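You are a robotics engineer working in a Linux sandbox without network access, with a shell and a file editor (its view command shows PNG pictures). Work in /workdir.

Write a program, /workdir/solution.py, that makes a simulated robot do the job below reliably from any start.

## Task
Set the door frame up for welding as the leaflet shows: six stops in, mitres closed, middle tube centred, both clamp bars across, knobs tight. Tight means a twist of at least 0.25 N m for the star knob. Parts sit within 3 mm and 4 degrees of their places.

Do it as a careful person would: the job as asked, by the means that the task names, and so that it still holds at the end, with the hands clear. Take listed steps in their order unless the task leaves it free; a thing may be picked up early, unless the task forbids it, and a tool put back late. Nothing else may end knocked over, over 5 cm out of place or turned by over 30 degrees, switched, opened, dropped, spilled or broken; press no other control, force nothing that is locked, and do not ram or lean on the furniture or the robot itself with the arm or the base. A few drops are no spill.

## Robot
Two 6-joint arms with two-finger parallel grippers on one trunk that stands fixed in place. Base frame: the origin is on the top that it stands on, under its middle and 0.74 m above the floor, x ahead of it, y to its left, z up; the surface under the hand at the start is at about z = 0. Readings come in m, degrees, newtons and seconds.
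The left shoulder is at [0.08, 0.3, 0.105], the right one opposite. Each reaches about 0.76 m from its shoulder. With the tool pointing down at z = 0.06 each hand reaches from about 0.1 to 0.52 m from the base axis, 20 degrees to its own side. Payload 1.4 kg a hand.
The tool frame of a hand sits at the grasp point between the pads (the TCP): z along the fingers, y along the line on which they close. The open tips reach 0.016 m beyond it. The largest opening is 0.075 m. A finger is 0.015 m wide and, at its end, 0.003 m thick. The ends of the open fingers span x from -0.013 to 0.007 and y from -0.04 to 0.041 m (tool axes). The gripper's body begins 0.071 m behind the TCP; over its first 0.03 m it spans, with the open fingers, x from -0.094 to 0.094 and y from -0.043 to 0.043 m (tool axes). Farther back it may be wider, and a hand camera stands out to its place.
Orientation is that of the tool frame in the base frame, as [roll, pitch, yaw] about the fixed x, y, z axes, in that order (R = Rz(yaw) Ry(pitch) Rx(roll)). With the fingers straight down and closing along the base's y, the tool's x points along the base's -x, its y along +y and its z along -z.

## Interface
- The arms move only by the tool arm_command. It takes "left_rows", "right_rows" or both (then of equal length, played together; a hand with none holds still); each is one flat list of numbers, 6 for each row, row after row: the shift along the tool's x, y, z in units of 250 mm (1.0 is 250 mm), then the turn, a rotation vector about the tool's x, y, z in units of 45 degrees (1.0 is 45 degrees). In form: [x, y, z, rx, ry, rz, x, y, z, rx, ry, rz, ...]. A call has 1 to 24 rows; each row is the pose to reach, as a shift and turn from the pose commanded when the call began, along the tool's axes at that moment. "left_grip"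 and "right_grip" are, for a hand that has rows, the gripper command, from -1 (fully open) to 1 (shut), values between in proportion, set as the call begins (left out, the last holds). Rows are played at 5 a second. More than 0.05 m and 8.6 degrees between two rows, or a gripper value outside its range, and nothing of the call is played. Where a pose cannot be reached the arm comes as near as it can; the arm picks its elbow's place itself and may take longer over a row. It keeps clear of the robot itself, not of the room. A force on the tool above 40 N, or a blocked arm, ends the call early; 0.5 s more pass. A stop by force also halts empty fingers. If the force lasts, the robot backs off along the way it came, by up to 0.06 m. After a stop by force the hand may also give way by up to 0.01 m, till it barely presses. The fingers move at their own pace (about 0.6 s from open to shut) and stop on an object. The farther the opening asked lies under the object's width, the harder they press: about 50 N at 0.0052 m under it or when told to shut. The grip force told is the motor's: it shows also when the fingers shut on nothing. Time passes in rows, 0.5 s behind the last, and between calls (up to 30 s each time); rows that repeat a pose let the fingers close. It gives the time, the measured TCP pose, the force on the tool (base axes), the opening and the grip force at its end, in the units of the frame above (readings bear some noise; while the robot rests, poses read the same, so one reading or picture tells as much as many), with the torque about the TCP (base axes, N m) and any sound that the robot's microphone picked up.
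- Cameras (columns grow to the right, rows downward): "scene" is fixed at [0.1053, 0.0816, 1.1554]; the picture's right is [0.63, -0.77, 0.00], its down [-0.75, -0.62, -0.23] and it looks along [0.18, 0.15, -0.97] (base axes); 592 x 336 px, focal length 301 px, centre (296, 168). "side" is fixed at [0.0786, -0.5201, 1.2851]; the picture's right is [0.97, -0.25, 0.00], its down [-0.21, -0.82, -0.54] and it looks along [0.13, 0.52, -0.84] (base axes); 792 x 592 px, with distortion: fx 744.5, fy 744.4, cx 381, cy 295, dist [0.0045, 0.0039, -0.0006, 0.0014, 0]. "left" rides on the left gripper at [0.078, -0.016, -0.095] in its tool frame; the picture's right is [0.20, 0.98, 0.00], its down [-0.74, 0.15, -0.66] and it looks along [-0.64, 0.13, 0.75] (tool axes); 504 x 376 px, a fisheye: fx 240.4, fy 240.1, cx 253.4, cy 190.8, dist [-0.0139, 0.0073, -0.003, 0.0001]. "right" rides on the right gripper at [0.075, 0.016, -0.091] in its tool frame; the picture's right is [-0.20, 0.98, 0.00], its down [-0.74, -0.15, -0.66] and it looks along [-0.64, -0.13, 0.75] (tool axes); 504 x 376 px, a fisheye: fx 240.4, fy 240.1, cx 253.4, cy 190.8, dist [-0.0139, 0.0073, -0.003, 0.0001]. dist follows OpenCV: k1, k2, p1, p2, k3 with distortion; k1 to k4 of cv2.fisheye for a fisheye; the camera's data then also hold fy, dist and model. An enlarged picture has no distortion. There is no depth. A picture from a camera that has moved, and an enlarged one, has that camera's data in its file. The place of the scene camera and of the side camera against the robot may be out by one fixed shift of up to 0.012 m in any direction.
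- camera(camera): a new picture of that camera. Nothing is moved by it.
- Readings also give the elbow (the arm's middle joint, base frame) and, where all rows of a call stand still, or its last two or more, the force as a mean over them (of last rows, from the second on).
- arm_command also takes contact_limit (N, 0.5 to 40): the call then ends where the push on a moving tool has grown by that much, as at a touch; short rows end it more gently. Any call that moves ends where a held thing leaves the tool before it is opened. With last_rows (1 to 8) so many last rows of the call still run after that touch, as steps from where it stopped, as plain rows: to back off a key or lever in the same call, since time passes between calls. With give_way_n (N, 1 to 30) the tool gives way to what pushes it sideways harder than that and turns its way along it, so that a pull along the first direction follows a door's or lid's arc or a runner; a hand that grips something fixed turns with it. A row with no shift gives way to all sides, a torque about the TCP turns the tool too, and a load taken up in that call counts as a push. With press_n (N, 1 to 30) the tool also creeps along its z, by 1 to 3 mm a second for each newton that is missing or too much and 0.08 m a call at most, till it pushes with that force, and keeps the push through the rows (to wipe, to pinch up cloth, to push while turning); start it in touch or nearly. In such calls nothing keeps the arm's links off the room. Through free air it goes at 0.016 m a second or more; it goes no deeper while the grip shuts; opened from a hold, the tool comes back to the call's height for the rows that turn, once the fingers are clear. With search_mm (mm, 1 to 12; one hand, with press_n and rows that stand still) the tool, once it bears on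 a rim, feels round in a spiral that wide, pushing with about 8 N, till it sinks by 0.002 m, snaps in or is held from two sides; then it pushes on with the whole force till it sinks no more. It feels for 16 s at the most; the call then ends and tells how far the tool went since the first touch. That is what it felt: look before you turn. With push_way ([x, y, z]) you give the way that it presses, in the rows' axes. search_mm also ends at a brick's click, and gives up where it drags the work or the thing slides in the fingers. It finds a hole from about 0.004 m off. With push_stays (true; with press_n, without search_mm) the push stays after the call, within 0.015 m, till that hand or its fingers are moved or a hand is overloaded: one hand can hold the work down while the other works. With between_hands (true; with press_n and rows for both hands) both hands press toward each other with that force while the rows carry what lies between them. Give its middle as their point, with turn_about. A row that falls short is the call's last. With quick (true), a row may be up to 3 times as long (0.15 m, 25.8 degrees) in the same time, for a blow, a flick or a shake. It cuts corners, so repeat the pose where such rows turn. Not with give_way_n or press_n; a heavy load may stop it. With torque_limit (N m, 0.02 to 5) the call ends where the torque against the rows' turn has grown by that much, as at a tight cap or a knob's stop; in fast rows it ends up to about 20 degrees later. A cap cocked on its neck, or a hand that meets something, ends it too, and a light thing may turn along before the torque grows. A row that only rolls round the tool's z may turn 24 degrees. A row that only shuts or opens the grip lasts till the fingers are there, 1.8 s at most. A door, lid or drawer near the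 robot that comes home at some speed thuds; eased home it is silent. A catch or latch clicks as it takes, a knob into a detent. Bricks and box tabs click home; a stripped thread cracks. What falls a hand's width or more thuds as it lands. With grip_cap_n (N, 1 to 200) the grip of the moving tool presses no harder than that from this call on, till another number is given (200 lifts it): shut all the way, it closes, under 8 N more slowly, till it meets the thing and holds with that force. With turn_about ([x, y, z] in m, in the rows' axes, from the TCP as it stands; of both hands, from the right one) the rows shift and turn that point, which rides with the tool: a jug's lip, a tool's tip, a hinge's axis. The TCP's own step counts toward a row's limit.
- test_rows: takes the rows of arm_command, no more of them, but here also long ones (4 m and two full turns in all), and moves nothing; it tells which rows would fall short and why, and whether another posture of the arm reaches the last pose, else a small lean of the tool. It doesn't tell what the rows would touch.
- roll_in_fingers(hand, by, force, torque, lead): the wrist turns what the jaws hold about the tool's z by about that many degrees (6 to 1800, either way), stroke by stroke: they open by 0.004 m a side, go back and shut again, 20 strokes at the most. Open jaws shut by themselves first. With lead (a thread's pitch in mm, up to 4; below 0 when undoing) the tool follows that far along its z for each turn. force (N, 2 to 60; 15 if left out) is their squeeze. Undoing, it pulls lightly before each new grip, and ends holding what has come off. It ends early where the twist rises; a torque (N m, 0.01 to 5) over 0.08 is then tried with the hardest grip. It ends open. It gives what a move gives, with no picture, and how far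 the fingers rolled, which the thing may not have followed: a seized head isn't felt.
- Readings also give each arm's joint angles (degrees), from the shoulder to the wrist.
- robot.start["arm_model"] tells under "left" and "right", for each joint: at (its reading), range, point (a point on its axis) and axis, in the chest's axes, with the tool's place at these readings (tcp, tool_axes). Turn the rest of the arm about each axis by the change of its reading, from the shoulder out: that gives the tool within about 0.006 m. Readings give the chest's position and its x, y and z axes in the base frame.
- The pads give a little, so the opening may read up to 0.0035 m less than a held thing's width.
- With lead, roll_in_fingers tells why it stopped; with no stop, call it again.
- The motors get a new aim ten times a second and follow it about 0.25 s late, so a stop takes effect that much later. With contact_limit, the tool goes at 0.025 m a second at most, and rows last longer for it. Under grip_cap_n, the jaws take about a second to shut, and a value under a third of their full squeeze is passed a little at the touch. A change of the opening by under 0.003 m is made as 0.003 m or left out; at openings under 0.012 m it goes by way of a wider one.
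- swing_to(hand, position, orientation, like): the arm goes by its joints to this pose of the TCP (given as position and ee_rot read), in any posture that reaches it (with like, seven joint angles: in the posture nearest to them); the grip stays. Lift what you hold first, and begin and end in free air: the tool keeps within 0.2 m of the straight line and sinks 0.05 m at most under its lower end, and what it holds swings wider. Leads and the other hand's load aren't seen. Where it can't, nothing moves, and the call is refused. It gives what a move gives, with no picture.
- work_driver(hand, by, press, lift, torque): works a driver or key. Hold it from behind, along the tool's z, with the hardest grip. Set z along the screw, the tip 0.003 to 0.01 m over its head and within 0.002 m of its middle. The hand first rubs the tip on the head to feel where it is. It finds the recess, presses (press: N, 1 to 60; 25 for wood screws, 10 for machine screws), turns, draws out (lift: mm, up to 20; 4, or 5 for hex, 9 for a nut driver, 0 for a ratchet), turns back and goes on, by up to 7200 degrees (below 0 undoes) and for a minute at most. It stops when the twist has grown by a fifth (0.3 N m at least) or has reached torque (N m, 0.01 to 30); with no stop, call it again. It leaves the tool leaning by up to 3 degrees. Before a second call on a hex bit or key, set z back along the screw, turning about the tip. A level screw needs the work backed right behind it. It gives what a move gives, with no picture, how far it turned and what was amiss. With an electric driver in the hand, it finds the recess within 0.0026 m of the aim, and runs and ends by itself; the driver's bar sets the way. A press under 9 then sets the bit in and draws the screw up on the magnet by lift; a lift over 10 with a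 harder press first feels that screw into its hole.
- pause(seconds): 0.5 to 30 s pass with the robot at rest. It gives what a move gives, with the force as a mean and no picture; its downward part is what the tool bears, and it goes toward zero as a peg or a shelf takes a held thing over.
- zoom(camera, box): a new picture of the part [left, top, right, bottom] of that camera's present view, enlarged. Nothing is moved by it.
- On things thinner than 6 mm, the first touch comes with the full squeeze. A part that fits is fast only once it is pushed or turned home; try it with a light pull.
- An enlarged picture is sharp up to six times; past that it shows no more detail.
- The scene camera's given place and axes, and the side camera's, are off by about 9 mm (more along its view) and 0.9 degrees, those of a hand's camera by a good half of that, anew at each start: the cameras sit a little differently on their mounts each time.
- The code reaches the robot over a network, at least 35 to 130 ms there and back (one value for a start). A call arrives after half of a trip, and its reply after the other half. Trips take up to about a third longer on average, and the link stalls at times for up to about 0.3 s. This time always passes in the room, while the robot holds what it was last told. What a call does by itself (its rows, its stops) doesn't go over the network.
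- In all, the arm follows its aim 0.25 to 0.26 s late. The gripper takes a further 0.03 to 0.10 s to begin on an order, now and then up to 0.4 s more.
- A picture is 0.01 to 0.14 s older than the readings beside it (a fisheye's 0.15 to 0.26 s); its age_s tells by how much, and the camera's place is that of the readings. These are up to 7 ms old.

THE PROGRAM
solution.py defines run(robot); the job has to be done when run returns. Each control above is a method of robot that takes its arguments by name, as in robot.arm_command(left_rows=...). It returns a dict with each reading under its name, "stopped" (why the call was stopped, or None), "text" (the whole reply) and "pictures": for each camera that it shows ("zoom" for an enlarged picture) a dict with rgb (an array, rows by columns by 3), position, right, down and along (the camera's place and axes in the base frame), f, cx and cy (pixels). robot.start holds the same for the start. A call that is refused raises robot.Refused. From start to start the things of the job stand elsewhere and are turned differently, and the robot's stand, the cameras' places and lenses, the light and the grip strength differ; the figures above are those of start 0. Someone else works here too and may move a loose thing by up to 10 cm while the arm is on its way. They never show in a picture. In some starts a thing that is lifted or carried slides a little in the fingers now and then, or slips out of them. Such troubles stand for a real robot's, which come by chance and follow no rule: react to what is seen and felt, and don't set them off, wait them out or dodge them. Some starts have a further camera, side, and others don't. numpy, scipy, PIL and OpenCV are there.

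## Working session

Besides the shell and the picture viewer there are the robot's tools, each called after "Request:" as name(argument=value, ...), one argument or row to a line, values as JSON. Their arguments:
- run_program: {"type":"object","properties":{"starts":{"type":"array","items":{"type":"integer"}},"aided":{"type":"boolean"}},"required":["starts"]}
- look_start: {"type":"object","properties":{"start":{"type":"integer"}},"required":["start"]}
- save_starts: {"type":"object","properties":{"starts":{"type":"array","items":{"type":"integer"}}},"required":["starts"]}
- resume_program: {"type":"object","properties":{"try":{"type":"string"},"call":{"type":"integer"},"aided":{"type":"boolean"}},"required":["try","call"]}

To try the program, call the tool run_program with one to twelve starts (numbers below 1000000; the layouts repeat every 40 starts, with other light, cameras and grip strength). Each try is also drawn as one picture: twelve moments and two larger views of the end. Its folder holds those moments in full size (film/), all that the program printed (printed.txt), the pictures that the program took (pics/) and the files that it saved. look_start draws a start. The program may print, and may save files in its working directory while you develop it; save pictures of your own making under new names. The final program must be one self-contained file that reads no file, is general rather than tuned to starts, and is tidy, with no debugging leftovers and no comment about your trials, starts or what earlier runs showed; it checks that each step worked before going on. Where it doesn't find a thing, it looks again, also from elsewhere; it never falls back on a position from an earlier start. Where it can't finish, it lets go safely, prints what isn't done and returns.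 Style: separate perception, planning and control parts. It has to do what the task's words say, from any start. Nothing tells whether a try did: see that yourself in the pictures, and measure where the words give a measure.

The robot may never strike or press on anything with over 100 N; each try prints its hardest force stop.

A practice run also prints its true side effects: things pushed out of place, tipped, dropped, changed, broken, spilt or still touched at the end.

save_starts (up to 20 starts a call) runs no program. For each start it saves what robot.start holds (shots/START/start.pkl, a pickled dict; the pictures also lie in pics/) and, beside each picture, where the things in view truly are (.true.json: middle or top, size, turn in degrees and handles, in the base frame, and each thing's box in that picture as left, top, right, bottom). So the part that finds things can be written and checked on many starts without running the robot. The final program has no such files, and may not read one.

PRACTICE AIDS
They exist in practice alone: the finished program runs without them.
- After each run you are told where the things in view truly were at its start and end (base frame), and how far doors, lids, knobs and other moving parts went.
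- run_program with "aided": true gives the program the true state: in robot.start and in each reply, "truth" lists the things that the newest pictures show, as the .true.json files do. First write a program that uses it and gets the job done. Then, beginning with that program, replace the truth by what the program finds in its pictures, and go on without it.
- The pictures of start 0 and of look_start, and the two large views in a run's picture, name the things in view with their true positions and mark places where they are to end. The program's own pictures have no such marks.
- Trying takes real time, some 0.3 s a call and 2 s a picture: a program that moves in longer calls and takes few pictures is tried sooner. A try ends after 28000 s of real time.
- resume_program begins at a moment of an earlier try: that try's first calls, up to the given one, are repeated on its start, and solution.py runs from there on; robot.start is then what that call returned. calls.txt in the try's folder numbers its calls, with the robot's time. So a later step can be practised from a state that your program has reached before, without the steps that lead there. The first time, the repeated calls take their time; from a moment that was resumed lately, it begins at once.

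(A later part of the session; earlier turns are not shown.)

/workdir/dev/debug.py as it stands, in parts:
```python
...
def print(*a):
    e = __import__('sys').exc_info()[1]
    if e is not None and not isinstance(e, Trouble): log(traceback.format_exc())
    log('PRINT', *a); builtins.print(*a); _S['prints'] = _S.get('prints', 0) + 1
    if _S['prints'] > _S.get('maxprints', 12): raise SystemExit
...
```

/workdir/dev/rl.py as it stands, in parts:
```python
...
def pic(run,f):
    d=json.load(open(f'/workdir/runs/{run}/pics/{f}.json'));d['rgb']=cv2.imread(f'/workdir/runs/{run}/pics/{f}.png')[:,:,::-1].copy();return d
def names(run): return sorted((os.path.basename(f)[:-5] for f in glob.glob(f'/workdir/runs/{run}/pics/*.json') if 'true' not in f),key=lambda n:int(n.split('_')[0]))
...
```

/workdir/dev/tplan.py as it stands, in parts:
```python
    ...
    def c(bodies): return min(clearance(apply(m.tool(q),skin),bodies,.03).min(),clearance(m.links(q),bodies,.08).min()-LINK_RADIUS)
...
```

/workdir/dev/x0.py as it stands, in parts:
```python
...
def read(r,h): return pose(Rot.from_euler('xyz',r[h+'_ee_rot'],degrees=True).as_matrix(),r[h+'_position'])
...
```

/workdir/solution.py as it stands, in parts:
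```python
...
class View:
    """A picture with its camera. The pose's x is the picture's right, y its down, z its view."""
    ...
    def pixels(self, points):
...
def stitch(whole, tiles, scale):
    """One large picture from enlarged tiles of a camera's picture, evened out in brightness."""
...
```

Request:
run_program(
  starts=[184,185,186,187,188,189,190,191,192,193,194,195],
)

```text
start 184: the program ran to its end; ended at 2327 s after 1649 calls; force stops 0; side effects: none; picture: runs/059_start184/film.png
truly, at the start (base frame, m): round stop middle [0.182, 0.043, 0.021], turned 78.0 degrees; round stop middle [0.204, -0.229, 0.012], turned -94.0 degrees; round stop middle [0.13, -0.216, 0.021], turned 53.0 degrees; round stop middle [0.477, -0.23, 0.021], turned -114.0 degrees; round stop middle [0.24, -0.136, 0.021], turned 50.0 degrees; round stop middle [0.23, -0.082, 0.021], turned 19.0 degrees; long frame tube middle [0.511, 0.435, 0.01], turned -87.0 degrees; long frame tube middle [0.454, 0.395, 0.01], turned -98.0 degrees; short frame tube middle [0.348, 0.332, 0.01], turned -72.0 degrees; short frame tube middle [0.285, 0.377, 0.01], turned 88.0 degrees; middle tube middle [0.124, 0.181, 0.01], turned 49.0 degrees; clamp bar middle [0.132, -0.034, 0.006], turned -173.0 degrees; clamp bar middle [0.393, -0.256, 0.006], turned 11.0 degrees; star knob middle [0.49, -0.145, 0.015], turned -22.0 degrees; star knob middle [0.398, -0.13, 0.015], turned 151.0 degrees; door frame leaflet middle [0.657, 0.109, 0.133], turned -89.0 degrees
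truly, at the end (base frame, m): round stop middle [0.275, 0.125, 0.03], turned 78.0 degrees; round stop middle [0.375, 0.175, 0.03], turned -54.0 degrees; round stop middle [0.425, 0.125, 0.03], turned -21.0 degrees; round stop middle [0.325, -0.075, 0.03], turned 170.0 degrees; round stop middle [0.425, -0.025, 0.03], turned -24.0 degrees; round stop middle [0.275, -0.025, 0.03], turned 18.0 degrees; long frame tube middle [0.297, 0.049, 0.034], turned -90.0 degrees; long frame tube middle [0.403, 0.051, 0.034], turned 90.0 degrees; short frame tube middle [0.351, -0.052, 0.034], turned 0.0 degrees; short frame tube middle [0.35, 0.152, 0.034], turned -180.0 degrees; middle tube middle [0.351, 0.05, 0.034], turned 180.0 degrees; clamp bar middle [0.35, 0.099, 0.05], turned -90.0 degrees; clamp bar middle [0.349, 0.0, 0.05], turned -90.0 degrees; star knob middle [0.35, 0.1, 0.07], turned 34.0 degrees; star knob middle [0.35, 0.0, 0.07], turned 56.0 degrees
The door frame is set up.

start 185: the program ran to its end; ended at 2527 s after 1952 calls; force stops 0; side effects: none; picture: runs/059_start185/film.png
truly, at the start (base frame, m): round stop middle [0.195, -0.029, 0.021], turned -96.0 degrees; round stop middle [0.128, -0.401, 0.021], turned -176.0 degrees; round stop middle [0.202, -0.254, 0.021], turned -78.0 degrees; round stop middle [0.401, -0.379, 0.021], turned -69.0 degrees; round stop middle [0.152, -0.255, 0.021], turned 87.0 degrees; round stop middle [0.382, -0.614, 0.021], turned -95.0 degrees; long frame tube middle [0.546, 0.223, 0.01], turned 41.0 degrees; long frame tube middle [0.386, 0.164, 0.01], turned -88.0 degrees; short frame tube middle [0.33, 0.12, 0.01], turned -90.0 degrees; short frame tube middle [0.199, 0.115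, 0.01], turned -92.0 degrees; middle tube middle [0.512, 0.048, 0.01], turned 17.0 degrees; clamp bar middle [0.44, -0.583, 0.006], turned 176.0 degrees; clamp bar middle [0.477, -0.458, 0.006], turned -58.0 degrees; star knob middle [0.289, -0.525, 0.015], turned 109.0 degrees; star knob middle [0.504, -0.357, 0.015], turned -74.0 degrees
truly, at the end (base frame, m): round stop middle [0.375, -0.025, 0.03], turned -27.0 degrees; round stop middle [0.425, -0.075, 0.03], turned -41.0 degrees; round stop middle [0.275, -0.075, 0.03], turned -49.0 degrees; round stop middle [0.425, -0.225, 0.03], turned -57.0 degrees; round stop middle [0.325, -0.275, 0.03], turned 41.0 degrees; round stop middle [0.275, -0.225, 0.03], turned -156.0 degrees; long frame tube middle [0.403, -0.15, 0.034], turned 90.0 degrees; long frame tube middle [0.297, -0.15, 0.034], turned -90.0 degrees; short frame tube middle [0.351, -0.252, 0.034], turned 0.0 degrees; short frame tube middle [0.351, -0.048, 0.034], turned -179.0 degrees; middle tube middle [0.351, -0.151, 0.034], turned 0.0 degrees; clamp bar middle [0.35, -0.2, 0.05], turned -89.0 degrees; clamp bar middle [0.351, -0.1, 0.05], turned -90.0 degrees; star knob middle [0.35, -0.2, 0.07], turned -143.0 degrees; star knob middle [0.35, -0.1, 0.07], turned -99.0 degrees
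Looking again: a stop is not where it was seen.
Looking again: a middle tube does not go into its place.
The door frame is set up.

start 186: the program ran to its end; ended at 2107 s after 1349 calls; force stops 0; side effects: none; picture: runs/059_start186/film.png
truly, at the start (base frame, m): round stop middle [0.373, 0.054, 0.021], turned -101.0 degrees; round stop middle [0.215, 0.042, 0.021], turned -160.0 degrees; round stop middle [0.103, 0.009, 0.021], turned 51.0 degrees; round stop middle [0.228, 0.205, 0.021], turned 109.0 degrees; round stop middle [0.204, -0.129, 0.021], turned 153.0 degrees; round stop middle [0.426, -0.169, 0.021], turned -125.0 degrees; long frame tube middle [0.532, 0.588, 0.01], turned 8.0 degrees; long frame tube middle [0.387, 0.563, 0.01], turned -86.0 degrees; short frame tube middle [0.267, 0.528, 0.01], turned -88.0 degrees; short frame tube middle [0.109, 0.501, 0.01], turned -125.0 degrees; middle tube middle [0.221, 0.753, 0.01], turned 87.0 degrees; clamp bar middle [0.558, -0.123, 0.006], turned 26.0 degrees; clamp bar middle [0.469, -0.031, 0.006], turned 11.0 degrees; star knob middle [0.325, -0.169, 0.015], turned -39.0 degrees; star knob middle [0.476, 0.202, 0.015], turned 34.0 degrees; door frame leaflet middle [0.644, 0.299, 0.133], turned -93.0 degrees
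truly, at the end (base frame, m): round stop middle [0.425, 0.175, 0.03], turned -115.0 degrees; round stop middle [0.275, 0.325, 0.03], turned -162.0 degrees; round stop middle [0.325, 0.125, 0.03], turned -115.0 degrees; round stop middle [0.275, 0.175, 0.03], turned 108.0 degrees; round stop middle [0.425, 0.325, 0.03], turned -28.0 degrees; round stop middle [0.375, 0.375, 0.03], turned -64.0 degrees; long frame tube middle [0.297, 0.25, 0.034], turned -90.0 degrees; long frame tube middle [0.403, 0.249, 0.034], turned 90.0 degrees; short frame tube middle [0.349, 0.352, 0.034], turned -180.0 degrees; short frame tube middle [0.35, 0.147, 0.034], turned 0.0 degrees; middle tube middle [0.35, 0.25, 0.034], turned 1.0 degrees; clamp bar middle [0.35, 0.2, 0.05], turned 90.0 degrees; clamp bar middle [0.349, 0.3, 0.05], turned 90.0 degrees; star knob middle [0.35, 0.3, 0.07], turned -151.0 degrees; star knob middle [0.35, 0.2, 0.07], turned 25.0 degrees
The door frame is set up.

start 187: the program ran to its end; ended at 2323 s after 1526 calls; force stops 0; side effects: none; picture: runs/059_start187/film.png
truly, at the start (base frame, m): round stop middle [0.214, -0.156, 0.021], turned -26.0 degrees; round stop middle [0.15, 0.146, 0.021], turned 115.0 degrees; round stop middle [0.147, 0.201, 0.021], turned 166.0 degrees; round stop middle [0.205, 0.231, 0.021], turned -113.0 degrees; round stop middle [0.208, 0.145, 0.021], turned 24.0 degrees; round stop middle [0.189, -0.101, 0.021], turned -130.0 degrees; long frame tube middle [0.53, 0.612, 0.01], turned 128.0 degrees; long frame tube middle [0.391, 0.604, 0.01], turned -86.0 degrees; short frame tube middle [0.286, 0.512, 0.01], turned 102.0 degrees; short frame tube middle [0.17, 0.545, 0.01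], turned 54.0 degrees; middle tube middle [0.323, 0.678, 0.01], turned 118.0 degrees; clamp bar middle [0.523, -0.248, 0.006], turned -42.0 degrees; clamp bar middle [0.497, -0.107, 0.006], turned 86.0 degrees; star knob middle [0.112, 0.085, 0.015], turned 33.0 degrees; star knob middle [0.485, 0.153, 0.015], turned -150.0 degrees; door frame leaflet middle [0.645, 0.163, 0.133], turned -90.0 degrees
truly, at the end (base frame, m): round stop middle [0.375, 0.375, 0.03], turned 4.0 degrees; round stop middle [0.425, 0.325, 0.03], turned -141.0 degrees; round stop middle [0.325, 0.125, 0.03], turned -163.0 degrees; round stop middle [0.275, 0.325, 0.03], turned -127.0 degrees; round stop middle [0.275, 0.175, 0.03], turned 25.0 degrees; round stop middle [0.425, 0.175, 0.03], turned -107.0 degrees; long frame tube middle [0.297, 0.249, 0.034], turned -90.0 degrees; long frame tube middle [0.403, 0.25, 0.034], turned 90.0 degrees; short frame tube middle [0.351, 0.148, 0.034], turned 0.0 degrees; short frame tube middle [0.35, 0.351, 0.034], turned 180.0 degrees; middle tube middle [0.351, 0.25, 0.034], turned -180.0 degrees; clamp bar middle [0.35, 0.2, 0.05], turned -90.0 degrees; clamp bar middle [0.351, 0.3, 0.05], turned -90.0 degrees; star knob middle [0.35, 0.3, 0.07], turned 81.0 degrees; star knob middle [0.35, 0.2, 0.07], turned 120.0 degrees
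Looking again: a stop is not where it was seen.
Looking again: stopped in row 9 (right hand): the held thing left the tool; the commanded pose is now the measured one.
The door frame is set up.

start 188: the program ran to its end; ended at 2096 s after 1355 calls; force stops 0; side effects: none; picture: runs/059_start188/film.png
truly, at the start (base frame, m): round stop middle [0.12, -0.482, 0.021], turned -79.0 degrees; round stop middle [0.234, -0.513, 0.021], turned 44.0 degrees; round stop middle [0.208, -0.291, 0.021], turned 55.0 degrees; round stop middle [0.053, -0.517, 0.021], turned -13.0 degrees; round stop middle [0.201, -0.371, 0.021], turned 162.0 degrees; round stop middle [0.267, -0.689, 0.021], turned 146.0 degrees; long frame tube middle [0.504, 0.117, 0.01], turned -98.0 degrees; long frame tube middle [0.402, 0.098, 0.01], turned -86.0 degrees; short frame tube middle [0.31, 0.028, 0.01], turned -68.0 degrees; short frame tube middle [0.147, -0.079, 0.01], turned -141.0 degrees; middle tube middle [0.254, 0.183, 0.01], turned 9.0 degrees; clamp bar middle [0.504, -0.447, 0.006], turned -14.0 degrees; clamp bar middle [0.559, -0.554, 0.006], turned -94.0 degrees; star knob middle [0.434, -0.538, 0.015], turned 156.0 degrees; star knob middle [0.638, -0.639, 0.015], turned 25.0 degrees
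truly, at the end (base frame, m): round stop middle [0.275, -0.325, 0.03], turned 87.0 degrees; round stop middle [0.275, -0.175, 0.03], turned -149.0 degrees; round stop middle [0.375, -0.125, 0.03], turned -125.0 degrees; round stop middle [0.425, -0.325, 0.03], turned -168.0 degrees; round stop middle [0.425, -0.175, 0.03], turned -124.0 degrees; round stop middle [0.325, -0.375, 0.03], turned 101.0 degrees; long frame tube middle [0.404, -0.25, 0.034], turned 90.0 degrees; long frame tube middle [0.297, -0.25, 0.034], turned -90.0 degrees; short frame tube middle [0.351, -0.352, 0.034], turned 0.0 degrees; short frame tube middle [0.35, -0.148, 0.034], turned -179.0 degrees; middle tube middle [0.351, -0.249, 0.034], turned 179.0 degrees; clamp bar middle [0.35, -0.201, 0.05], turned -90.0 degrees; clamp bar middle [0.349, -0.3, 0.05], turned -90.0 degrees; star knob middle [0.35, -0.2, 0.07], turned -34.0 degrees; star knob middle [0.35, -0.3, 0.07], turned -103.0 degrees
The door frame is set up.

start 189: the program ran to its end; ended at 2210 s after 1467 calls; force stops 0; side effects: none; picture: runs/059_start189/film.png
truly, at the start (base frame, m): round stop middle [0.165, -0.058, 0.021], turned -30.0 degrees; round stop middle [0.389, 0.003, 0.021], turned 27.0 degrees; round stop middle [0.305, -0.147, 0.021], turned 126.0 degrees; round stop middle [0.197, 0.212, 0.021], turned -116.0 degrees; round stop middle [0.508, 0.281, 0.021], turned -2.0 degrees; round stop middle [0.14, 0.247, 0.021], turned -63.0 degrees; long frame tube middle [0.453, 0.655, 0.01], turned 104.0 degrees; long frame tube middle [0.388, 0.578, 0.01], turned -90.0 degrees; short frame tube middle [0.324, 0.509, 0.01], turned -88.0 degrees; short frame tube middle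 [0.224, 0.565, 0.01], turned 6.0 degrees; middle tube middle [0.195, 0.737, 0.01], turned -87.0 degrees; clamp bar middle [0.526, 0.019, 0.006], turned -179.0 degrees; clamp bar middle [0.476, -0.232, 0.006], turned 5.0 degrees; star knob middle [0.455, -0.056, 0.015], turned 18.0 degrees; star knob middle [0.509, 0.143, 0.015], turned 4.0 degrees; door frame leaflet middle [0.673, 0.278, 0.133], turned -86.0 degrees
truly, at the end (base frame, m): round stop middle [0.425, 0.325, 0.03], turned -33.0 degrees; round stop middle [0.275, 0.325, 0.03], turned -34.0 degrees; round stop middle [0.325, 0.125, 0.03], turned -100.0 degrees; round stop middle [0.275, 0.175, 0.03], turned -119.0 degrees; round stop middle [0.425, 0.175, 0.03], turned -93.0 degrees; round stop middle [0.375, 0.375, 0.03], turned 176.0 degrees; long frame tube middle [0.297, 0.25, 0.034], turned -90.0 degrees; long frame tube middle [0.403, 0.249, 0.034], turned 90.0 degrees; short frame tube middle [0.351, 0.351, 0.034], turned -179.0 degrees; short frame tube middle [0.349, 0.148, 0.034], turned 0.0 degrees; middle tube middle [0.35, 0.25, 0.034], turned -179.0 degrees; clamp bar middle [0.35, 0.299, 0.05], turned 90.0 degrees; clamp bar middle [0.35, 0.2, 0.05], turned 90.0 degrees; star knob middle [0.35, 0.3, 0.07], turned 160.0 degrees; star knob middle [0.35, 0.2, 0.07], turned -87.0 degrees
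Looking again: a star knob has slid too far in the fingers.
The door frame is set up.

start 190: the program ran to its end; ended at 2292 s after 1557 calls; force stops 1, the hardest at 40 N; side effects: none; picture: runs/059_start190/film.png
truly, at the start (base frame, m): round stop middle [0.151, 0.074, 0.021], turned 133.0 degrees; round stop middle [0.125, 0.135, 0.021], turned 106.0 degrees; round stop middle [0.148, 0.021, 0.021], turned -99.0 degrees; round stop middle [0.082, -0.055, 0.021], turned 155.0 degrees; round stop middle [0.205, 0.005, 0.021], turned 101.0 degrees; round stop middle [0.398, -0.325, 0.021], turned -94.0 degrees; long frame tube middle [0.474, 0.549, 0.01], turned 88.0 degrees; long frame tube middle [0.419, 0.478, 0.01], turned -97.0 degrees; short frame tube middle [0.304, 0.434, 0.01], turned 121.0 degrees; short frame tube middle [0.183, 0.424, 0.01], turned 38.0 degrees; middle tube middle [0.258, 0.576, 0.01], turned -4.0 degrees; clamp bar middle [0.494, 0.051, 0.006], turned 153.0 degrees; clamp bar middle [0.471, -0.191, 0.006], turned 70.0 degrees; star knob middle [0.266, -0.225, 0.015], turned -67.0 degrees; star knob middle [0.489, -0.061, 0.015], turned -16.0 degrees
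truly, at the end (base frame, m): round stop middle [0.275, 0.075, 0.03], turned 102.0 degrees; round stop middle [0.425, 0.225, 0.03], turned -12.0 degrees; round stop middle [0.325, 0.025, 0.03], turned -144.0 degrees; round stop middle [0.425, 0.075, 0.03], turned -129.0 degrees; round stop middle [0.275, 0.225, 0.03], turned 101.0 degrees; round stop middle [0.375, 0.275, 0.03], turned -153.0 degrees; long frame tube middle [0.296, 0.15, 0.034], turned -90.0 degrees; long frame tube middle [0.403, 0.15, 0.034], turned 90.0 degrees; short frame tube middle [0.35, 0.048, 0.034], turned 0.0 degrees; short frame tube middle [0.35, 0.251, 0.034], turned -180.0 degrees; middle tube middle [0.35, 0.15, 0.034], turned 0.0 degrees; clamp bar middle [0.349, 0.1, 0.05], turned 90.0 degrees; clamp bar middle [0.35, 0.2, 0.05], turned -90.0 degrees; star knob middle [0.35, 0.2, 0.07], turned -41.0 degrees; star knob middle [0.35, 0.1, 0.07], turned -123.0 degrees
Looking again: stopped in row 1 (left hand): the force on the tool passed its limit at 40 N (the readings are from after the stop); the commanded pose is now the measured one.
The door frame is set up.

start 191: the program ran to its end; ended at 2201 s after 1485 calls; force stops 0; side effects: none; picture: runs/059_start191/film.png
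truly, at the start (base frame, m): round stop middle [0.163, 0.026, 0.021], turned 130.0 degrees; round stop middle [0.204, 0.194, 0.021], turned 46.0 degrees; round stop middle [0.114, 0.144, 0.021], turned -125.0 degrees; round stop middle [0.189, -0.166, 0.021], turned 104.0 degrees; round stop middle [0.238, -0.137, 0.021], turned -87.0 degrees; round stop middle [0.451, -0.035, 0.021], turned 157.0 degrees; long frame tube middle [0.478, 0.662, 0.01], turned -109.0 degrees; long frame tube middle [0.38, 0.562, 0.01], turned -85.0 degrees; short frame tube middle [0.317, 0.548, 0.01], turned -97.0 degrees; short frame tube middle [0.108, 0.474, 0.01], turned 122.0 degrees; middle tube middle [0.187, 0.282, 0.01], turned -35.0 degrees; clamp bar middle [0.594, 0.017, 0.006], turned -151.0 degrees; clamp bar middle [0.518, 0.164, 0.006], turned 8.0 degrees; star knob middle [0.379, -0.027, 0.015], turned 91.0 degrees; star knob middle [0.464, -0.149, 0.015], turned -154.0 degrees; door frame leaflet middle [0.672, 0.325, 0.133], turned -89.0 degrees
truly, at the end (base frame, m): round stop middle [0.275, 0.175, 0.03], turned -111.0 degrees; round stop middle [0.275, 0.325, 0.03], turned 45.0 degrees; round stop middle [0.425, 0.325, 0.03], turned 70.0 degrees; round stop middle [0.375, 0.375, 0.03], turned 14.0 degrees; round stop middle [0.325, 0.125, 0.03], turned 124.0 degrees; round stop middle [0.425, 0.175, 0.03], turned 38.0 degrees; long frame tube middle [0.297, 0.251, 0.034], turned -90.0 degrees; long frame tube middle [0.403, 0.25, 0.034], turned 90.0 degrees; short frame tube middle [0.351, 0.352, 0.034], turned -179.0 degrees; short frame tube middle [0.35, 0.148, 0.034], turned -1.0 degrees; middle tube middle [0.351, 0.25, 0.034], turned 0.0 degrees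; clamp bar middle [0.35, 0.2, 0.05], turned -90.0 degrees; clamp bar middle [0.351, 0.3, 0.05], turned -90.0 degrees; star knob middle [0.35, 0.3, 0.07], turned -143.0 degrees; star knob middle [0.35, 0.2, 0.07], turned -170.0 degrees
The door frame is set up.

start 192: the program ran to its end; ended at 2299 s after 1470 calls; force stops 0; side effects: none; picture: runs/059_start192/film.png
truly, at the start (base frame, m): round stop middle [0.133, 0.045, 0.021], turned 15.0 degrees; round stop middle [0.199, 0.015, 0.021], turned -10.0 degrees; round stop middle [0.199, 0.172, 0.021], turned 95.0 degrees; round stop middle [0.155, -0.11, 0.021], turned 89.0 degrees; round stop middle [0.138, 0.106, 0.021], turned 15.0 degrees; round stop middle [0.113, -0.146, 0.021], turned -89.0 degrees; long frame tube middle [0.479, 0.582, 0.01], turned 117.0 degrees; long frame tube middle [0.382, 0.583, 0.01], turned -90.0 degrees; short frame tube middle [0.33, 0.497, 0.01], turned -103.0 degrees; short frame tube middle [0.162, 0.505, 0.01], turned 41.0 degrees; middle tube middle [0.228, 0.615, 0.01], turned -85.0 degrees; clamp bar middle [0.512, 0.115, 0.006], turned 13.0 degrees; clamp bar middle [0.437, -0.166, 0.006], turned 13.0 degrees; star knob middle [0.28, -0.175, 0.015], turned -9.0 degrees; star knob middle [0.645, -0.036, 0.015], turned -140.0 degrees; door frame leaflet middle [0.669, 0.326, 0.133], turned -87.0 degrees
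truly, at the end (base frame, m): round stop middle [0.425, 0.175, 0.03], turned 135.0 degrees; round stop middle [0.275, 0.325, 0.03], turned -56.0 degrees; round stop middle [0.275, 0.175, 0.03], turned 95.0 degrees; round stop middle [0.325, 0.125, 0.03], turned -91.0 degrees; round stop middle [0.425, 0.325, 0.03], turned 134.0 degrees; round stop middle [0.375, 0.375, 0.03], turned 103.0 degrees; long frame tube middle [0.297, 0.25, 0.034], turned -90.0 degrees; long frame tube middle [0.403, 0.25, 0.034], turned 90.0 degrees; short frame tube middle [0.349, 0.352, 0.034], turned 180.0 degrees; short frame tube middle [0.351, 0.147, 0.034], turned 0.0 degrees; middle tube middle [0.351, 0.25, 0.034], turned -180.0 degrees; clamp bar middle [0.35, 0.3, 0.05], turned 90.0 degrees; clamp bar middle [0.349, 0.2, 0.05], turned 90.0 degrees; star knob middle [0.35, 0.3, 0.07], turned 84.0 degrees; star knob middle [0.35, 0.2, 0.07], turned -151.0 degrees
The door frame is set up.

start 193: the program ran to its end; ended at 2036 s after 1430 calls; force stops 0; side effects: none; picture: runs/059_start193/film.png
truly, at the start (base frame, m): round stop middle [0.179, -0.08, 0.021], turned 161.0 degrees; round stop middle [0.142, 0.252, 0.021], turned 129.0 degrees; round stop middle [0.15, 0.071, 0.021], turned -125.0 degrees; round stop middle [0.232, 0.116, 0.021], turned 32.0 degrees; round stop middle [0.052, 0.119, 0.021], turned -118.0 degrees; round stop middle [0.226, -0.132, 0.021], turned 94.0 degrees; long frame tube middle [0.478, 0.544, 0.01], turned 78.0 degrees; long frame tube middle [0.389, 0.565, 0.01], turned -87.0 degrees; short frame tube middle [0.329, 0.533, 0.01], turned 94.0 degrees; short frame tube middle [0.183, 0.47, 0.01], turned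 -104.0 degrees; middle tube middle [0.221, 0.661, 0.01], turned -73.0 degrees; clamp bar middle [0.5, 0.319, 0.006], turned 13.0 degrees; clamp bar middle [0.541, 0.017, 0.006], turned -105.0 degrees; star knob middle [0.325, -0.192, 0.015], turned 171.0 degrees; star knob middle [0.458, -0.12, 0.015], turned 83.0 degrees; door frame leaflet middle [0.656, 0.331, 0.133], turned -85.0 degrees
truly, at the end (base frame, m): round stop middle [0.425, 0.325, 0.03], turned 11.0 degrees; round stop middle [0.375, 0.375, 0.03], turned 55.0 degrees; round stop middle [0.275, 0.175, 0.03], turned -34.0 degrees; round stop middle [0.275, 0.325, 0.03], turned 32.0 degrees; round stop middle [0.425, 0.175, 0.03], turned -43.0 degrees; round stop middle [0.325, 0.125, 0.03], turned -55.0 degrees; long frame tube middle [0.296, 0.25, 0.034], turned -90.0 degrees; long frame tube middle [0.403, 0.25, 0.034], turned 90.0 degrees; short frame tube middle [0.351, 0.148, 0.034], turned 0.0 degrees; short frame tube middle [0.351, 0.352, 0.034], turned -179.0 degrees; middle tube middle [0.35, 0.251, 0.034], turned -180.0 degrees; clamp bar middle [0.35, 0.3, 0.05], turned -89.0 degrees; clamp bar middle [0.35, 0.2, 0.05], turned -90.0 degrees; star knob middle [0.35, 0.3, 0.07], turned 128.0 degrees; star knob middle [0.35, 0.2, 0.07], turned -155.0 degrees
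The door frame is set up.

start 194: the program ran to its end; ended at 2218 s after 1796 calls; force stops 0; side effects: none; picture: runs/059_start194/film.png
truly, at the start (base frame, m): round stop middle [0.426, -0.189, 0.021], turned 127.0 degrees; round stop middle [0.138, -0.361, 0.021], turned 11.0 degrees; round stop middle [0.47, -0.416, 0.021], turned 49.0 degrees; round stop middle [0.396, -0.072, 0.021], turned 65.0 degrees; round stop middle [0.094, -0.024, 0.021], turned -42.0 degrees; round stop middle [0.231, -0.291, 0.012], turned -178.0 degrees; long frame tube middle [0.391, 0.275, 0.01], turned 67.0 degrees; long frame tube middle [0.286, 0.217, 0.01], turned -84.0 degrees; short frame tube middle [0.23, 0.186, 0.01], turned -91.0 degrees; short frame tube middle [0.078, 0.126, 0.01], turned 147.0 degrees; middle tube middle [0.403, 0.119, 0.01], turned -37.0 degrees; clamp bar middle [0.368, -0.299, 0.006], turned -87.0 degrees; clamp bar middle [0.463, -0.36, 0.006], turned 86.0 degrees; star knob middle [0.567, -0.444, 0.015], turned 54.0 degrees; star knob middle [0.343, -0.377, 0.015], turned -59.0 degrees; door frame leaflet middle [0.566, -0.092, 0.133], turned -87.0 degrees
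truly, at the end (base frame, m): round stop middle [0.175, -0.175, 0.03], turned 66.0 degrees; round stop middle [0.225, -0.225, 0.03], turned 121.0 degrees; round stop middle [0.325, -0.025, 0.03], turned 65.0 degrees; round stop middle [0.175, -0.025, 0.03], turned -40.0 degrees; round stop middle [0.275, 0.025, 0.03], turned -43.0 degrees; round stop middle [0.325, -0.175, 0.03], turned -99.0 degrees; long frame tube middle [0.303, -0.1, 0.034], turned 90.0 degrees; long frame tube middle [0.197, -0.101, 0.034], turned -90.0 degrees; short frame tube middle [0.249, 0.001, 0.034], turned 179.0 degrees; short frame tube middle [0.251, -0.202, 0.034], turned 0.0 degrees; middle tube middle [0.25, -0.1, 0.034], turned 0.0 degrees; clamp bar middle [0.25, -0.149, 0.05], turned -89.0 degrees; clamp bar middle [0.25, -0.05, 0.05], turned 90.0 degrees; star knob middle [0.25, -0.05, 0.07], turned 156.0 degrees; star knob middle [0.25, -0.15, 0.07], turned -140.0 degrees
Looking again: no hand can bring a stop to its place.
The door frame is set up.

start 195: the program ran to its end; ended at 2209 s after 1419 calls; force stops 0; side effects: none; picture: runs/059_start195/film.png
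truly, at the start (base frame, m): round stop middle [0.175, -0.125, 0.021], turned -95.0 degrees; round stop middle [0.233, -0.539, 0.021], turned -23.0 degrees; round stop middle [0.159, -0.194, 0.021], turned 88.0 degrees; round stop middle [0.121, -0.472, 0.021], turned 65.0 degrees; round stop middle [0.506, -0.235, 0.012], turned -88.0 degrees; round stop middle [0.29, -0.333, 0.021], turned -33.0 degrees; long frame tube middle [0.502, 0.182, 0.01], turned -134.0 degrees; long frame tube middle [0.39, 0.16, 0.01], turned -90.0 degrees; short frame tube middle [0.31, 0.102, 0.01], turned -68.0 degrees; short frame tube middle [0.15, -0.008, 0.01], turned 26.0 degrees; middle tube middle [0.325, 0.277, 0.01], turned -105.0 degrees; clamp bar middle [0.485, -0.439, 0.006], turned -102.0 degrees; clamp bar middle [0.492, -0.124, 0.006], turned -178.0 degrees; star knob middle [0.538, -0.618, 0.015], turned -145.0 degrees; star knob middle [0.498, -0.292, 0.015], turned -12.0 degrees; door frame leaflet middle [0.659, -0.145, 0.133], turned -83.0 degrees
truly, at the end (base frame, m): round stop middle [0.275, -0.225, 0.03], turned -95.0 degrees; round stop middle [0.375, -0.025, 0.03], turned -145.0 degrees; round stop middle [0.425, -0.225, 0.03], turned -167.0 degrees; round stop middle [0.325, -0.275, 0.03], turned -144.0 degrees; round stop middle [0.425, -0.075, 0.03], turned 131.0 degrees; round stop middle [0.275, -0.075, 0.03], turned 12.0 degrees; long frame tube middle [0.403, -0.149, 0.034], turned 90.0 degrees; long frame tube middle [0.297, -0.15, 0.034], turned -90.0 degrees; short frame tube middle [0.351, -0.252, 0.034], turned -1.0 degrees; short frame tube middle [0.35, -0.048, 0.034], turned -179.0 degrees; middle tube middle [0.351, -0.149, 0.034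], turned 0.0 degrees; clamp bar middle [0.35, -0.099, 0.05], turned -90.0 degrees; clamp bar middle [0.35, -0.2, 0.05], turned -90.0 degrees; star knob middle [0.35, -0.1, 0.07], turned -102.0 degrees; star knob middle [0.35, -0.2, 0.07], turned -82.0 degrees
Looking again: stopped in row 6 (right hand): the held thing left the tool; the commanded pose is now the measured one.
Looking again: stopped in row 6 (right hand): the held thing left the tool; the commanded pose is now the measured one.
The door frame is set up.
```

```bash
cd /workdir; d=runs/059_start190; cat $d/printed.txt; grep -n -i "stop\|force" $d/calls.txt | head; ls $d/film; awk '$4=="swing_to"{printf "%s(%s) ",$1,$2}' $d/calls.txt; echo; ls $d/pics | wc -l; ls $d/pics | sed -n 1,12p
```

```text
Looking again: stopped in row 1 (left hand): the force on the tool passed its limit at 40 N (the readings are from after the stop); the commanded pose is now the measured one.
The door frame is set up.
00_0s.png
01_78s.png
02_213s.png
03_363s.png
04_572s.png
05_802s.png
06_1005s.png
07_1329s.png
08_1539s.png
09_1791s.png
10_2160s.png
11_2292s.png
1(0.8) 4(9.9) 45(81.7) 71(133.9) 150(236.5) 196(292.6) 249(363.1) 302(422.2) 433(486.0) 469(542.3) 521(612.4) 604(714.2) 674(802.3) 737(875.4) 788(917.3) 793(931.1) 853(1004.5) 883(1039.2) 943(1111.7) 1015(1193.4) 1020(1207.0) 1068(1261.1) 1123(1328.8) 1156(1385.5) 1312(1776.8) 1318(1790.9) 1354(1847.9) 1468(2086.4) 1535(2265.5) 1545(2290.1) 
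896
000_left.json
000_left.png
000_right.json
000_right.png
000_scene.json
000_scene.png
000_side.json
000_side.png
009_scene.json
009_scene.png
010_zoom.json
010_zoom.png
```

```bash
cd /workdir; d=runs/059_start190; python3 - <<'E'
exec(open('/workdir/dev/rl.py').read())
run='059_start190'
N=[n for n in names(run) if not n.startswith('000')]
C=[l.split() for l in open(f'/workdir/runs/{run}/calls.txt')];C=[c for c in C if c and c[0].isdigit()]
P=[c for c in C if c[3] in('camera','zoom')]
M={int(c[0]):n for c,n in zip(P,N)}
for lo,hi in ((748,795),(975,1022)):
    print(' | '.join(f"{c[0]} {c[1]} {c[3][:4]} {M.get(int(c[0]),'')}" for c in C if lo<=int(c[0])<=hi)); print()
E
```

```text
748 877.9 zoom 796_zoom | 749 877.9 zoom 797_zoom | 750 883.4 test  | 751 883.5 test  | 752 883.6 test  | 753 883.7 test  | 754 883.8 test  | 755 883.9 test  | 756 884.0 test  | 757 884.0 test  | 758 884.2 test  | 759 884.3 test  | 760 884.4 test  | 761 884.5 test  | 762 884.6 test  | 763 884.7 test  | 764 884.8 test  | 765 885.0 test  | 766 885.1 test  | 767 885.2 test  | 768 885.2 test  | 769 885.3 test  | 770 885.4 test  | 771 885.5 test  | 772 886.1 test  | 773 886.9 arm_  | 774 890.1 arm_  | 775 893.1 arm_  | 776 893.1 zoom 824_zoom | 777 895.9 arm_  | 778 897.1 arm_  | 779 898.4 arm_  | 780 900.0 arm_  | 781 901.8 arm_  | 782 906.4 arm_  | 783 910.4 arm_  | 784 910.5 zoom 832_zoom | 785 913.5 arm_  | 786 915.7 arm_  | 787 916.5 arm_  | 788 917.3 swin  | 789 919.1 arm_  | 790 923.2 arm_  | 791 926.8 arm_  | 792 930.4 arm_  | 793 931.1 swin  | 794 931.2 came 843_scene | 795 931.2 zoom 844_zoom

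975 1151.4 arm_  | 976 1152.5 arm_  | 977 1153.7 arm_  | 978 1153.8 zoom 1029_zoom | 979 1155.6 arm_  | 980 1157.2 arm_  | 981 1157.2 zoom 1032_zoom | 982 1157.7 zoom 1033_zoom | 983 1160.1 arm_  | 984 1161.3 arm_  | 985 1162.5 arm_  | 986 1163.7 arm_  | 987 1164.9 arm_  | 988 1166.2 arm_  | 989 1167.3 arm_  | 990 1168.5 arm_  | 991 1169.7 arm_  | 992 1170.9 arm_  | 993 1172.0 arm_  | 994 1173.2 arm_  | 995 1173.3 zoom 1047_zoom | 996 1174.6 arm_  | 997 1174.7 zoom 1049_zoom | 998 1176.0 arm_  | 999 1176.1 zoom 1051_zoom | 1000 1177.4 arm_  | 1001 1177.5 zoom 1053_zoom | 1002 1179.2 arm_  | 1003 1180.4 arm_  | 1004 1181.6 arm_  | 1005 1182.8 arm_  | 1006 1183.9 arm_  | 1007 1185.1 arm_  | 1008 1186.3 arm_  | 1009 1187.5 arm_  | 1010 1188.6 arm_  | 1011 1188.7 zoom 1063_zoom | 1012 1191.0 arm_  | 1013 1191.1 zoom 1065_zoom | 1014 1192.7 arm_  | 1015 1193.4 swin  | 1016 1195.2 arm_  | 1017 1199.1 arm_  | 1018 1202.7 arm_  | 1019 1206.2 arm_  | 1020 1207.0 swin  | 1021 1207.1 came 1073_scene | 1022 1207.1 zoom 1074_zoom
```

```bash
cd /workdir; python3 - <<'E'
import cv2,numpy as np
d='runs/059_start190/pics/'
ims=[]
for n in ('824_zoom','832_zoom','843_scene','1053_zoom','1065_zoom','1073_scene'):
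    im=cv2.imread(d+n+'.png');s=min(520/im.shape[1],380/im.shape[0]);im=cv2.resize(im,None,fx=s,fy=s)
    c=np.zeros((380,520,3),np.uint8);c[:im.shape[0],:im.shape[1]]=im;cv2.putText(c,n,(5,18),0,0.6,(0,255,255),2);ims.append(c)
cv2.imwrite('tmp/v190.png',np.vstack([np.hstack(ims[:3]),np.hstack(ims[3:])]))
E
```

```text
(no output)
```

View /workdir/tmp/v190.png

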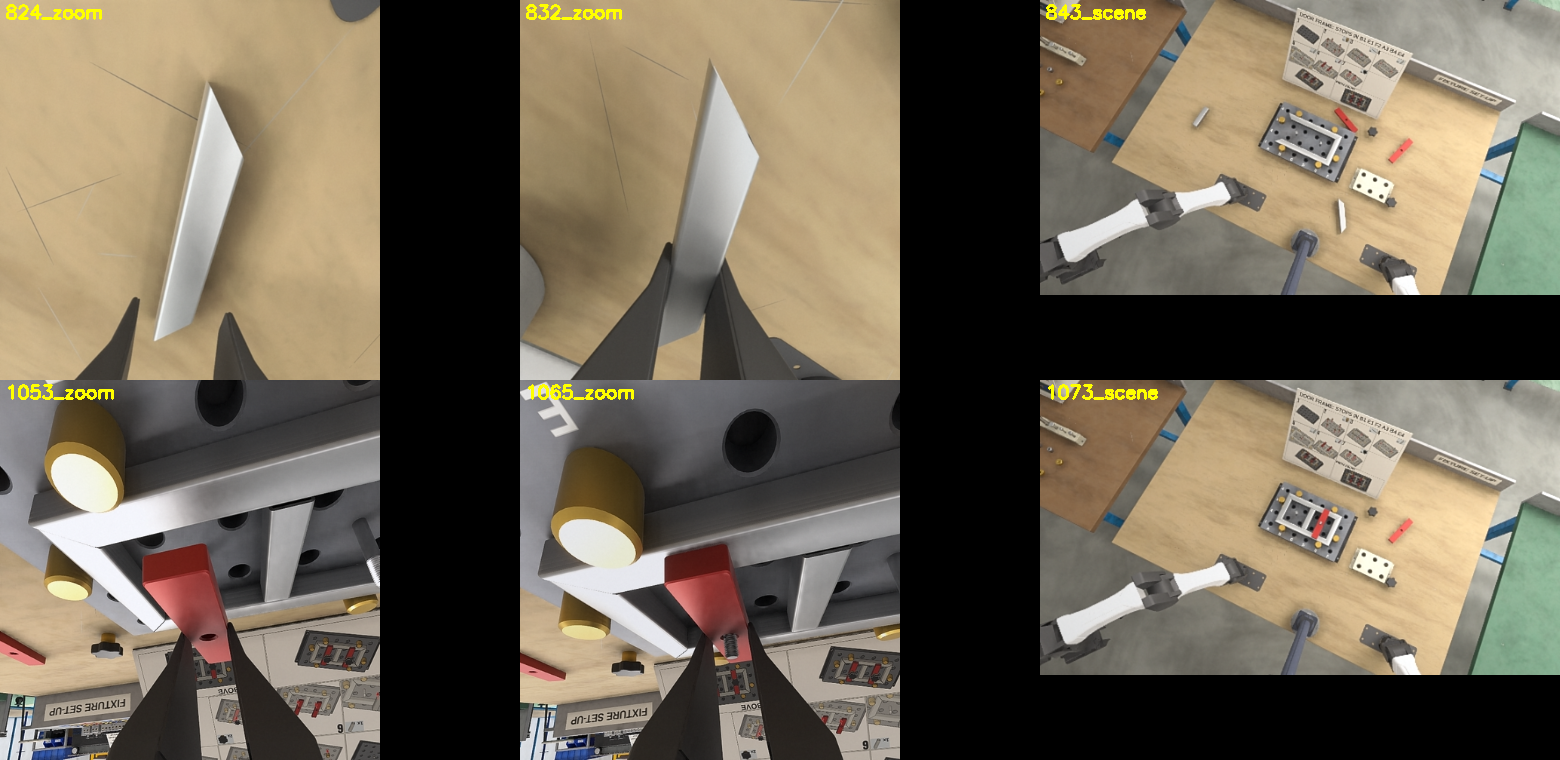

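Request:
run_program(
  starts=[196,197,198,199],
)

```text
start 196: the program ran to its end; ended at 2156 s after 1430 calls; force stops 0; side effects: none; picture: runs/060_start196/film.png
truly, at the start (base frame, m): round stop middle [0.313, -0.659, 0.021], turned 83.0 degrees; round stop middle [0.118, -0.488, 0.021], turned 104.0 degrees; round stop middle [0.178, -0.5, 0.021], turned -176.0 degrees; round stop middle [0.222, -0.516, 0.021], turned -66.0 degrees; round stop middle [0.478, -0.488, 0.021], turned -76.0 degrees; round stop middle [0.392, -0.471, 0.021], turned -58.0 degrees; long frame tube middle [0.496, 0.168, 0.01], turned -115.0 degrees; long frame tube middle [0.38, 0.083, 0.01], turned -91.0 degrees; short frame tube middle [0.315, 0.026, 0.01], turned -86.0 degrees; short frame tube middle [0.117, -0.122, 0.01], turned -83.0 degrees; middle tube middle [0.196, 0.139, 0.01], turned -124.0 degrees; clamp bar middle [0.491, -0.209, 0.006], turned -172.0 degrees; clamp bar middle [0.441, -0.588, 0.006], turned -100.0 degrees; star knob middle [0.598, -0.641, 0.015], turned -46.0 degrees; star knob middle [0.48, -0.416, 0.015], turned -54.0 degrees
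truly, at the end (base frame, m): round stop middle [0.325, -0.375, 0.03], turned -83.0 degrees; round stop middle [0.425, -0.325, 0.03], turned 13.0 degrees; round stop middle [0.275, -0.175, 0.03], turned 139.0 degrees; round stop middle [0.425, -0.175, 0.03], turned 158.0 degrees; round stop middle [0.375, -0.125, 0.03], turned -45.0 degrees; round stop middle [0.275, -0.325, 0.03], turned -103.0 degrees; long frame tube middle [0.403, -0.25, 0.034], turned 90.0 degrees; long frame tube middle [0.297, -0.25, 0.034], turned -90.0 degrees; short frame tube middle [0.35, -0.149, 0.034], turned 180.0 degrees; short frame tube middle [0.35, -0.352, 0.034], turned 0.0 degrees; middle tube middle [0.35, -0.25, 0.034], turned -179.0 degrees; clamp bar middle [0.35, -0.299, 0.05], turned -90.0 degrees; clamp bar middle [0.349, -0.2, 0.05], turned -90.0 degrees; star knob middle [0.35, -0.3, 0.07], turned 133.0 degrees; star knob middle [0.35, -0.2, 0.07], turned -29.0 degrees
The door frame is set up.

start 197: the program ran to its end; ended at 2149 s after 1569 calls; force stops 0; side effects: none; picture: runs/060_start197/film.png
truly, at the start (base frame, m): round stop middle [0.096, 0.052, 0.021], turned -148.0 degrees; round stop middle [0.081, -0.068, 0.021], turned -50.0 degrees; round stop middle [0.198, -0.143, 0.021], turned -149.0 degrees; round stop middle [0.191, -0.049, 0.021], turned -79.0 degrees; round stop middle [0.208, 0.107, 0.021], turned 164.0 degrees; round stop middle [0.575, -0.038, 0.021], turned 116.0 degrees; long frame tube middle [0.495, 0.531, 0.01], turned 87.0 degrees; long frame tube middle [0.41, 0.603, 0.01], turned -89.0 degrees; short frame tube middle [0.335, 0.568, 0.01], turned -96.0 degrees; short frame tube middle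 [0.268, 0.549, 0.01], turned -86.0 degrees; middle tube middle [0.143, 0.665, 0.01], turned 10.0 degrees; clamp bar middle [0.399, 0.055, 0.006], turned -81.0 degrees; clamp bar middle [0.467, -0.175, 0.006], turned -23.0 degrees; star knob middle [0.456, -0.015, 0.015], turned -65.0 degrees; star knob middle [0.502, 0.133, 0.015], turned 22.0 degrees; door frame leaflet middle [0.655, 0.257, 0.133], turned -91.0 degrees
truly, at the end (base frame, m): round stop middle [0.375, 0.375, 0.03], turned -88.0 degrees; round stop middle [0.425, 0.325, 0.03], turned 45.0 degrees; round stop middle [0.275, 0.175, 0.03], turned 122.0 degrees; round stop middle [0.275, 0.325, 0.03], turned -79.0 degrees; round stop middle [0.425, 0.175, 0.03], turned -135.0 degrees; round stop middle [0.325, 0.125, 0.03], turned 85.0 degrees; long frame tube middle [0.296, 0.25, 0.034], turned -90.0 degrees; long frame tube middle [0.403, 0.25, 0.034], turned 90.0 degrees; short frame tube middle [0.35, 0.148, 0.034], turned 0.0 degrees; short frame tube middle [0.35, 0.351, 0.034], turned -180.0 degrees; middle tube middle [0.35, 0.25, 0.034], turned 0.0 degrees; clamp bar middle [0.349, 0.3, 0.05], turned -90.0 degrees; clamp bar middle [0.35, 0.2, 0.05], turned 90.0 degrees; star knob middle [0.35, 0.2, 0.07], turned 44.0 degrees; star knob middle [0.35, 0.3, 0.07], turned 91.0 degrees
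Looking again: stopped in row 6 (left hand): the held thing left the tool; the commanded pose is now the measured one.
The door frame is set up.

start 198: the program ran to its end; ended at 2548 s after 1703 calls; force stops 0; side effects: none; picture: runs/060_start198/film.png
truly, at the start (base frame, m): round stop middle [0.212, -0.036, 0.021], turned 78.0 degrees; round stop middle [0.205, 0.05, 0.021], turned 26.0 degrees; round stop middle [0.54, 0.098, 0.021], turned -33.0 degrees; round stop middle [0.219, -0.178, 0.021], turned 131.0 degrees; round stop middle [0.29, -0.045, 0.021], turned -26.0 degrees; round stop middle [0.45, -0.271, 0.021], turned -113.0 degrees; long frame tube middle [0.601, 0.489, 0.01], turned 67.0 degrees; long frame tube middle [0.463, 0.381, 0.01], turned -75.0 degrees; short frame tube middle [0.214, 0.349, 0.01], turned 31.0 degrees; short frame tube middle [0.233, 0.442, 0.01], turned 7.0 degrees; middle tube middle [0.311, 0.548, 0.01], turned 85.0 degrees; clamp bar middle [0.446, -0.078, 0.006], turned -82.0 degrees; clamp bar middle [0.5, -0.232, 0.006], turned -178.0 degrees; star knob middle [0.499, 0.01, 0.015], turned 25.0 degrees; star knob middle [0.396, -0.184, 0.015], turned -40.0 degrees; door frame leaflet middle [0.677, 0.098, 0.133], turned -89.0 degrees
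truly, at the end (base frame, m): round stop middle [0.275, 0.225, 0.03], turned 33.0 degrees; round stop middle [0.275, 0.075, 0.03], turned -20.0 degrees; round stop middle [0.375, 0.275, 0.03], turned 27.0 degrees; round stop middle [0.325, 0.025, 0.03], turned -109.0 degrees; round stop middle [0.425, 0.225, 0.03], turned -145.0 degrees; round stop middle [0.425, 0.075, 0.03], turned -48.0 degrees; long frame tube middle [0.297, 0.15, 0.034], turned -90.0 degrees; long frame tube middle [0.403, 0.15, 0.034], turned 90.0 degrees; short frame tube middle [0.35, 0.251, 0.034], turned 0.0 degrees; short frame tube middle [0.351, 0.048, 0.034], turned 0.0 degrees; middle tube middle [0.351, 0.15, 0.034], turned 0.0 degrees; clamp bar middle [0.35, 0.2, 0.05], turned 90.0 degrees; clamp bar middle [0.35, 0.099, 0.05], turned 90.0 degrees; star knob middle [0.35, 0.1, 0.07], turned -43.0 degrees; star knob middle [0.35, 0.2, 0.07], turned -139.0 degrees
Looking again: stopped in row 6 (left hand): the held thing left the tool; the commanded pose is now the measured one.
Looking again: stopped in row 6 (left hand): the held thing left the tool; the commanded pose is now the measured one.
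Looking again: stopped in row 6 (left hand): the held thing left the tool; the commanded pose is now the measured one.
The door frame is set up.

start 199: the program ran to its end; ended at 2515 s after 1895 calls; force stops 0; side effects: none; picture: runs/060_start199/film.png
truly, at the start (base frame, m): round stop middle [0.209, -0.105, 0.021], turned 89.0 degrees; round stop middle [0.167, -0.216, 0.021], turned -10.0 degrees; round stop middle [0.147, 0.004, 0.021], turned -145.0 degrees; round stop middle [0.283, -0.043, 0.021], turned -52.0 degrees; round stop middle [0.223, 0.002, 0.021], turned -135.0 degrees; round stop middle [0.094, 0.024, 0.021], turned 12.0 degrees; long frame tube middle [0.452, 0.5, 0.01], turned 94.0 degrees; long frame tube middle [0.403, 0.484, 0.01], turned -87.0 degrees; short frame tube middle [0.321, 0.433, 0.01], turned -85.0 degrees; short frame tube middle [0.186, 0.419, 0.01], turned -159.0 degrees; middle tube middle [0.275, 0.611, 0.01], turned -87.0 degrees; clamp bar middle [0.515, -0.06, 0.006], turned 134.0 degrees; clamp bar middle [0.441, -0.288, 0.006], turned -179.0 degrees; star knob middle [0.391, -0.176, 0.015], turned 100.0 degrees; star knob middle [0.506, -0.219, 0.015], turned 35.0 degrees
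truly, at the end (base frame, m): round stop middle [0.325, 0.025, 0.03], turned -16.0 degrees; round stop middle [0.375, 0.275, 0.03], turned 51.0 degrees; round stop middle [0.275, 0.225, 0.03], turned -39.0 degrees; round stop middle [0.425, 0.225, 0.03], turned -157.0 degrees; round stop middle [0.275, 0.075, 0.03], turned 30.0 degrees; round stop middle [0.425, 0.075, 0.03], turned 85.0 degrees; long frame tube middle [0.297, 0.15, 0.034], turned -90.0 degrees; long frame tube middle [0.403, 0.15, 0.034], turned 90.0 degrees; short frame tube middle [0.35, 0.048, 0.034], turned 0.0 degrees; short frame tube middle [0.349, 0.253, 0.034], turned -179.0 degrees; middle tube middle [0.351, 0.15, 0.034], turned -179.0 degrees; clamp bar middle [0.349, 0.1, 0.05], turned 90.0 degrees; clamp bar middle [0.35, 0.2, 0.05], turned -90.0 degrees; star knob middle [0.35, 0.2, 0.07], turned 71.0 degrees; star knob middle [0.35, 0.1, 0.07], turned 85.0 degrees
Looking again: a clamp bar is not where it was seen.
The door frame is set up.
```

```bash
cd /workdir; python3 - <<'E'
exec(open('/workdir/dev/rl.py').read())
run='060_start198'
N=names(run);i=[k for k,n in enumerate(N) if n.endswith('scene')][-1]
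print(N[i:])
v=stitch(pic(run,N[i]),[pic(run,n) for n in N[i+1:i+10]],3);V=View(v)
p=V.pixels(np.array([[0.35,0.15,0.04]]))[0].astype(int);print(p,v['rgb'].shape)
c=v['rgb'][max(p[1]-170,0):p[1]+170,max(p[0]-200,0):p[0]+200]
cv2.imwrite('tmp/v198.png',cv2.resize(c[:,:,::-1].astype(np.uint8),None,fx=2.4,fy=2.4,interpolation=cv2.INTER_CUBIC))
E
md5sum solution.py runs/057_start160/solution.py runs/060_start199/solution.py; grep -l "left the tool" runs/0{57,58,59,60}_*/printed.txt | wc -l; grep -l "slid too far" runs/0{57,58,59,60}_*/printed.txt | wc -l;  cat runs/0{57,58,59,60}_*/printed.txt | cut -c1-70 | sed 's/row [0-9]* (.* hand)/row/' | sort | uniq -c
```

```text
['1754_scene', '1755_zoom', '1756_zoom', '1757_zoom', '1758_zoom', '1759_zoom', '1760_zoom', '1761_zoom', '1762_zoom', '1763_zoom', '1764_zoom', '1765_zoom']
[864 440] (1008, 1776, 3)
d67c6e9af40c94d39fdbf1fe93e48877  solution.py
d67c6e9af40c94d39fdbf1fe93e48877  runs/057_start160/solution.py
d67c6e9af40c94d39fdbf1fe93e48877  runs/060_start199/solution.py
8
3
      2 Looking again: a clamp bar is not where it was seen.
      2 Looking again: a long tube has slid too far in the fingers.
      1 Looking again: a long tube is not where it was seen.
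      1 Looking again: a middle tube does not go into its place.
      1 Looking again: a star knob has slid too far in the fingers.
      7 Looking again: a stop is not where it was seen.
      2 Looking again: a stop lies otherwise than it seemed.
      1 Looking again: no hand can bring a stop to its place.
      1 Looking again: stopped in row: the force on the tool pas
      1 Looking again: stopped in row: the held thing left the
      4 Looking again: stopped in row: the held thing left the 
      6 Looking again: stopped in row: the held thing left the t
      1 Looking again: the fingers missed a clamp bar.
      1 Looking again: the plate does not show.
     40 The door frame is set up.
```

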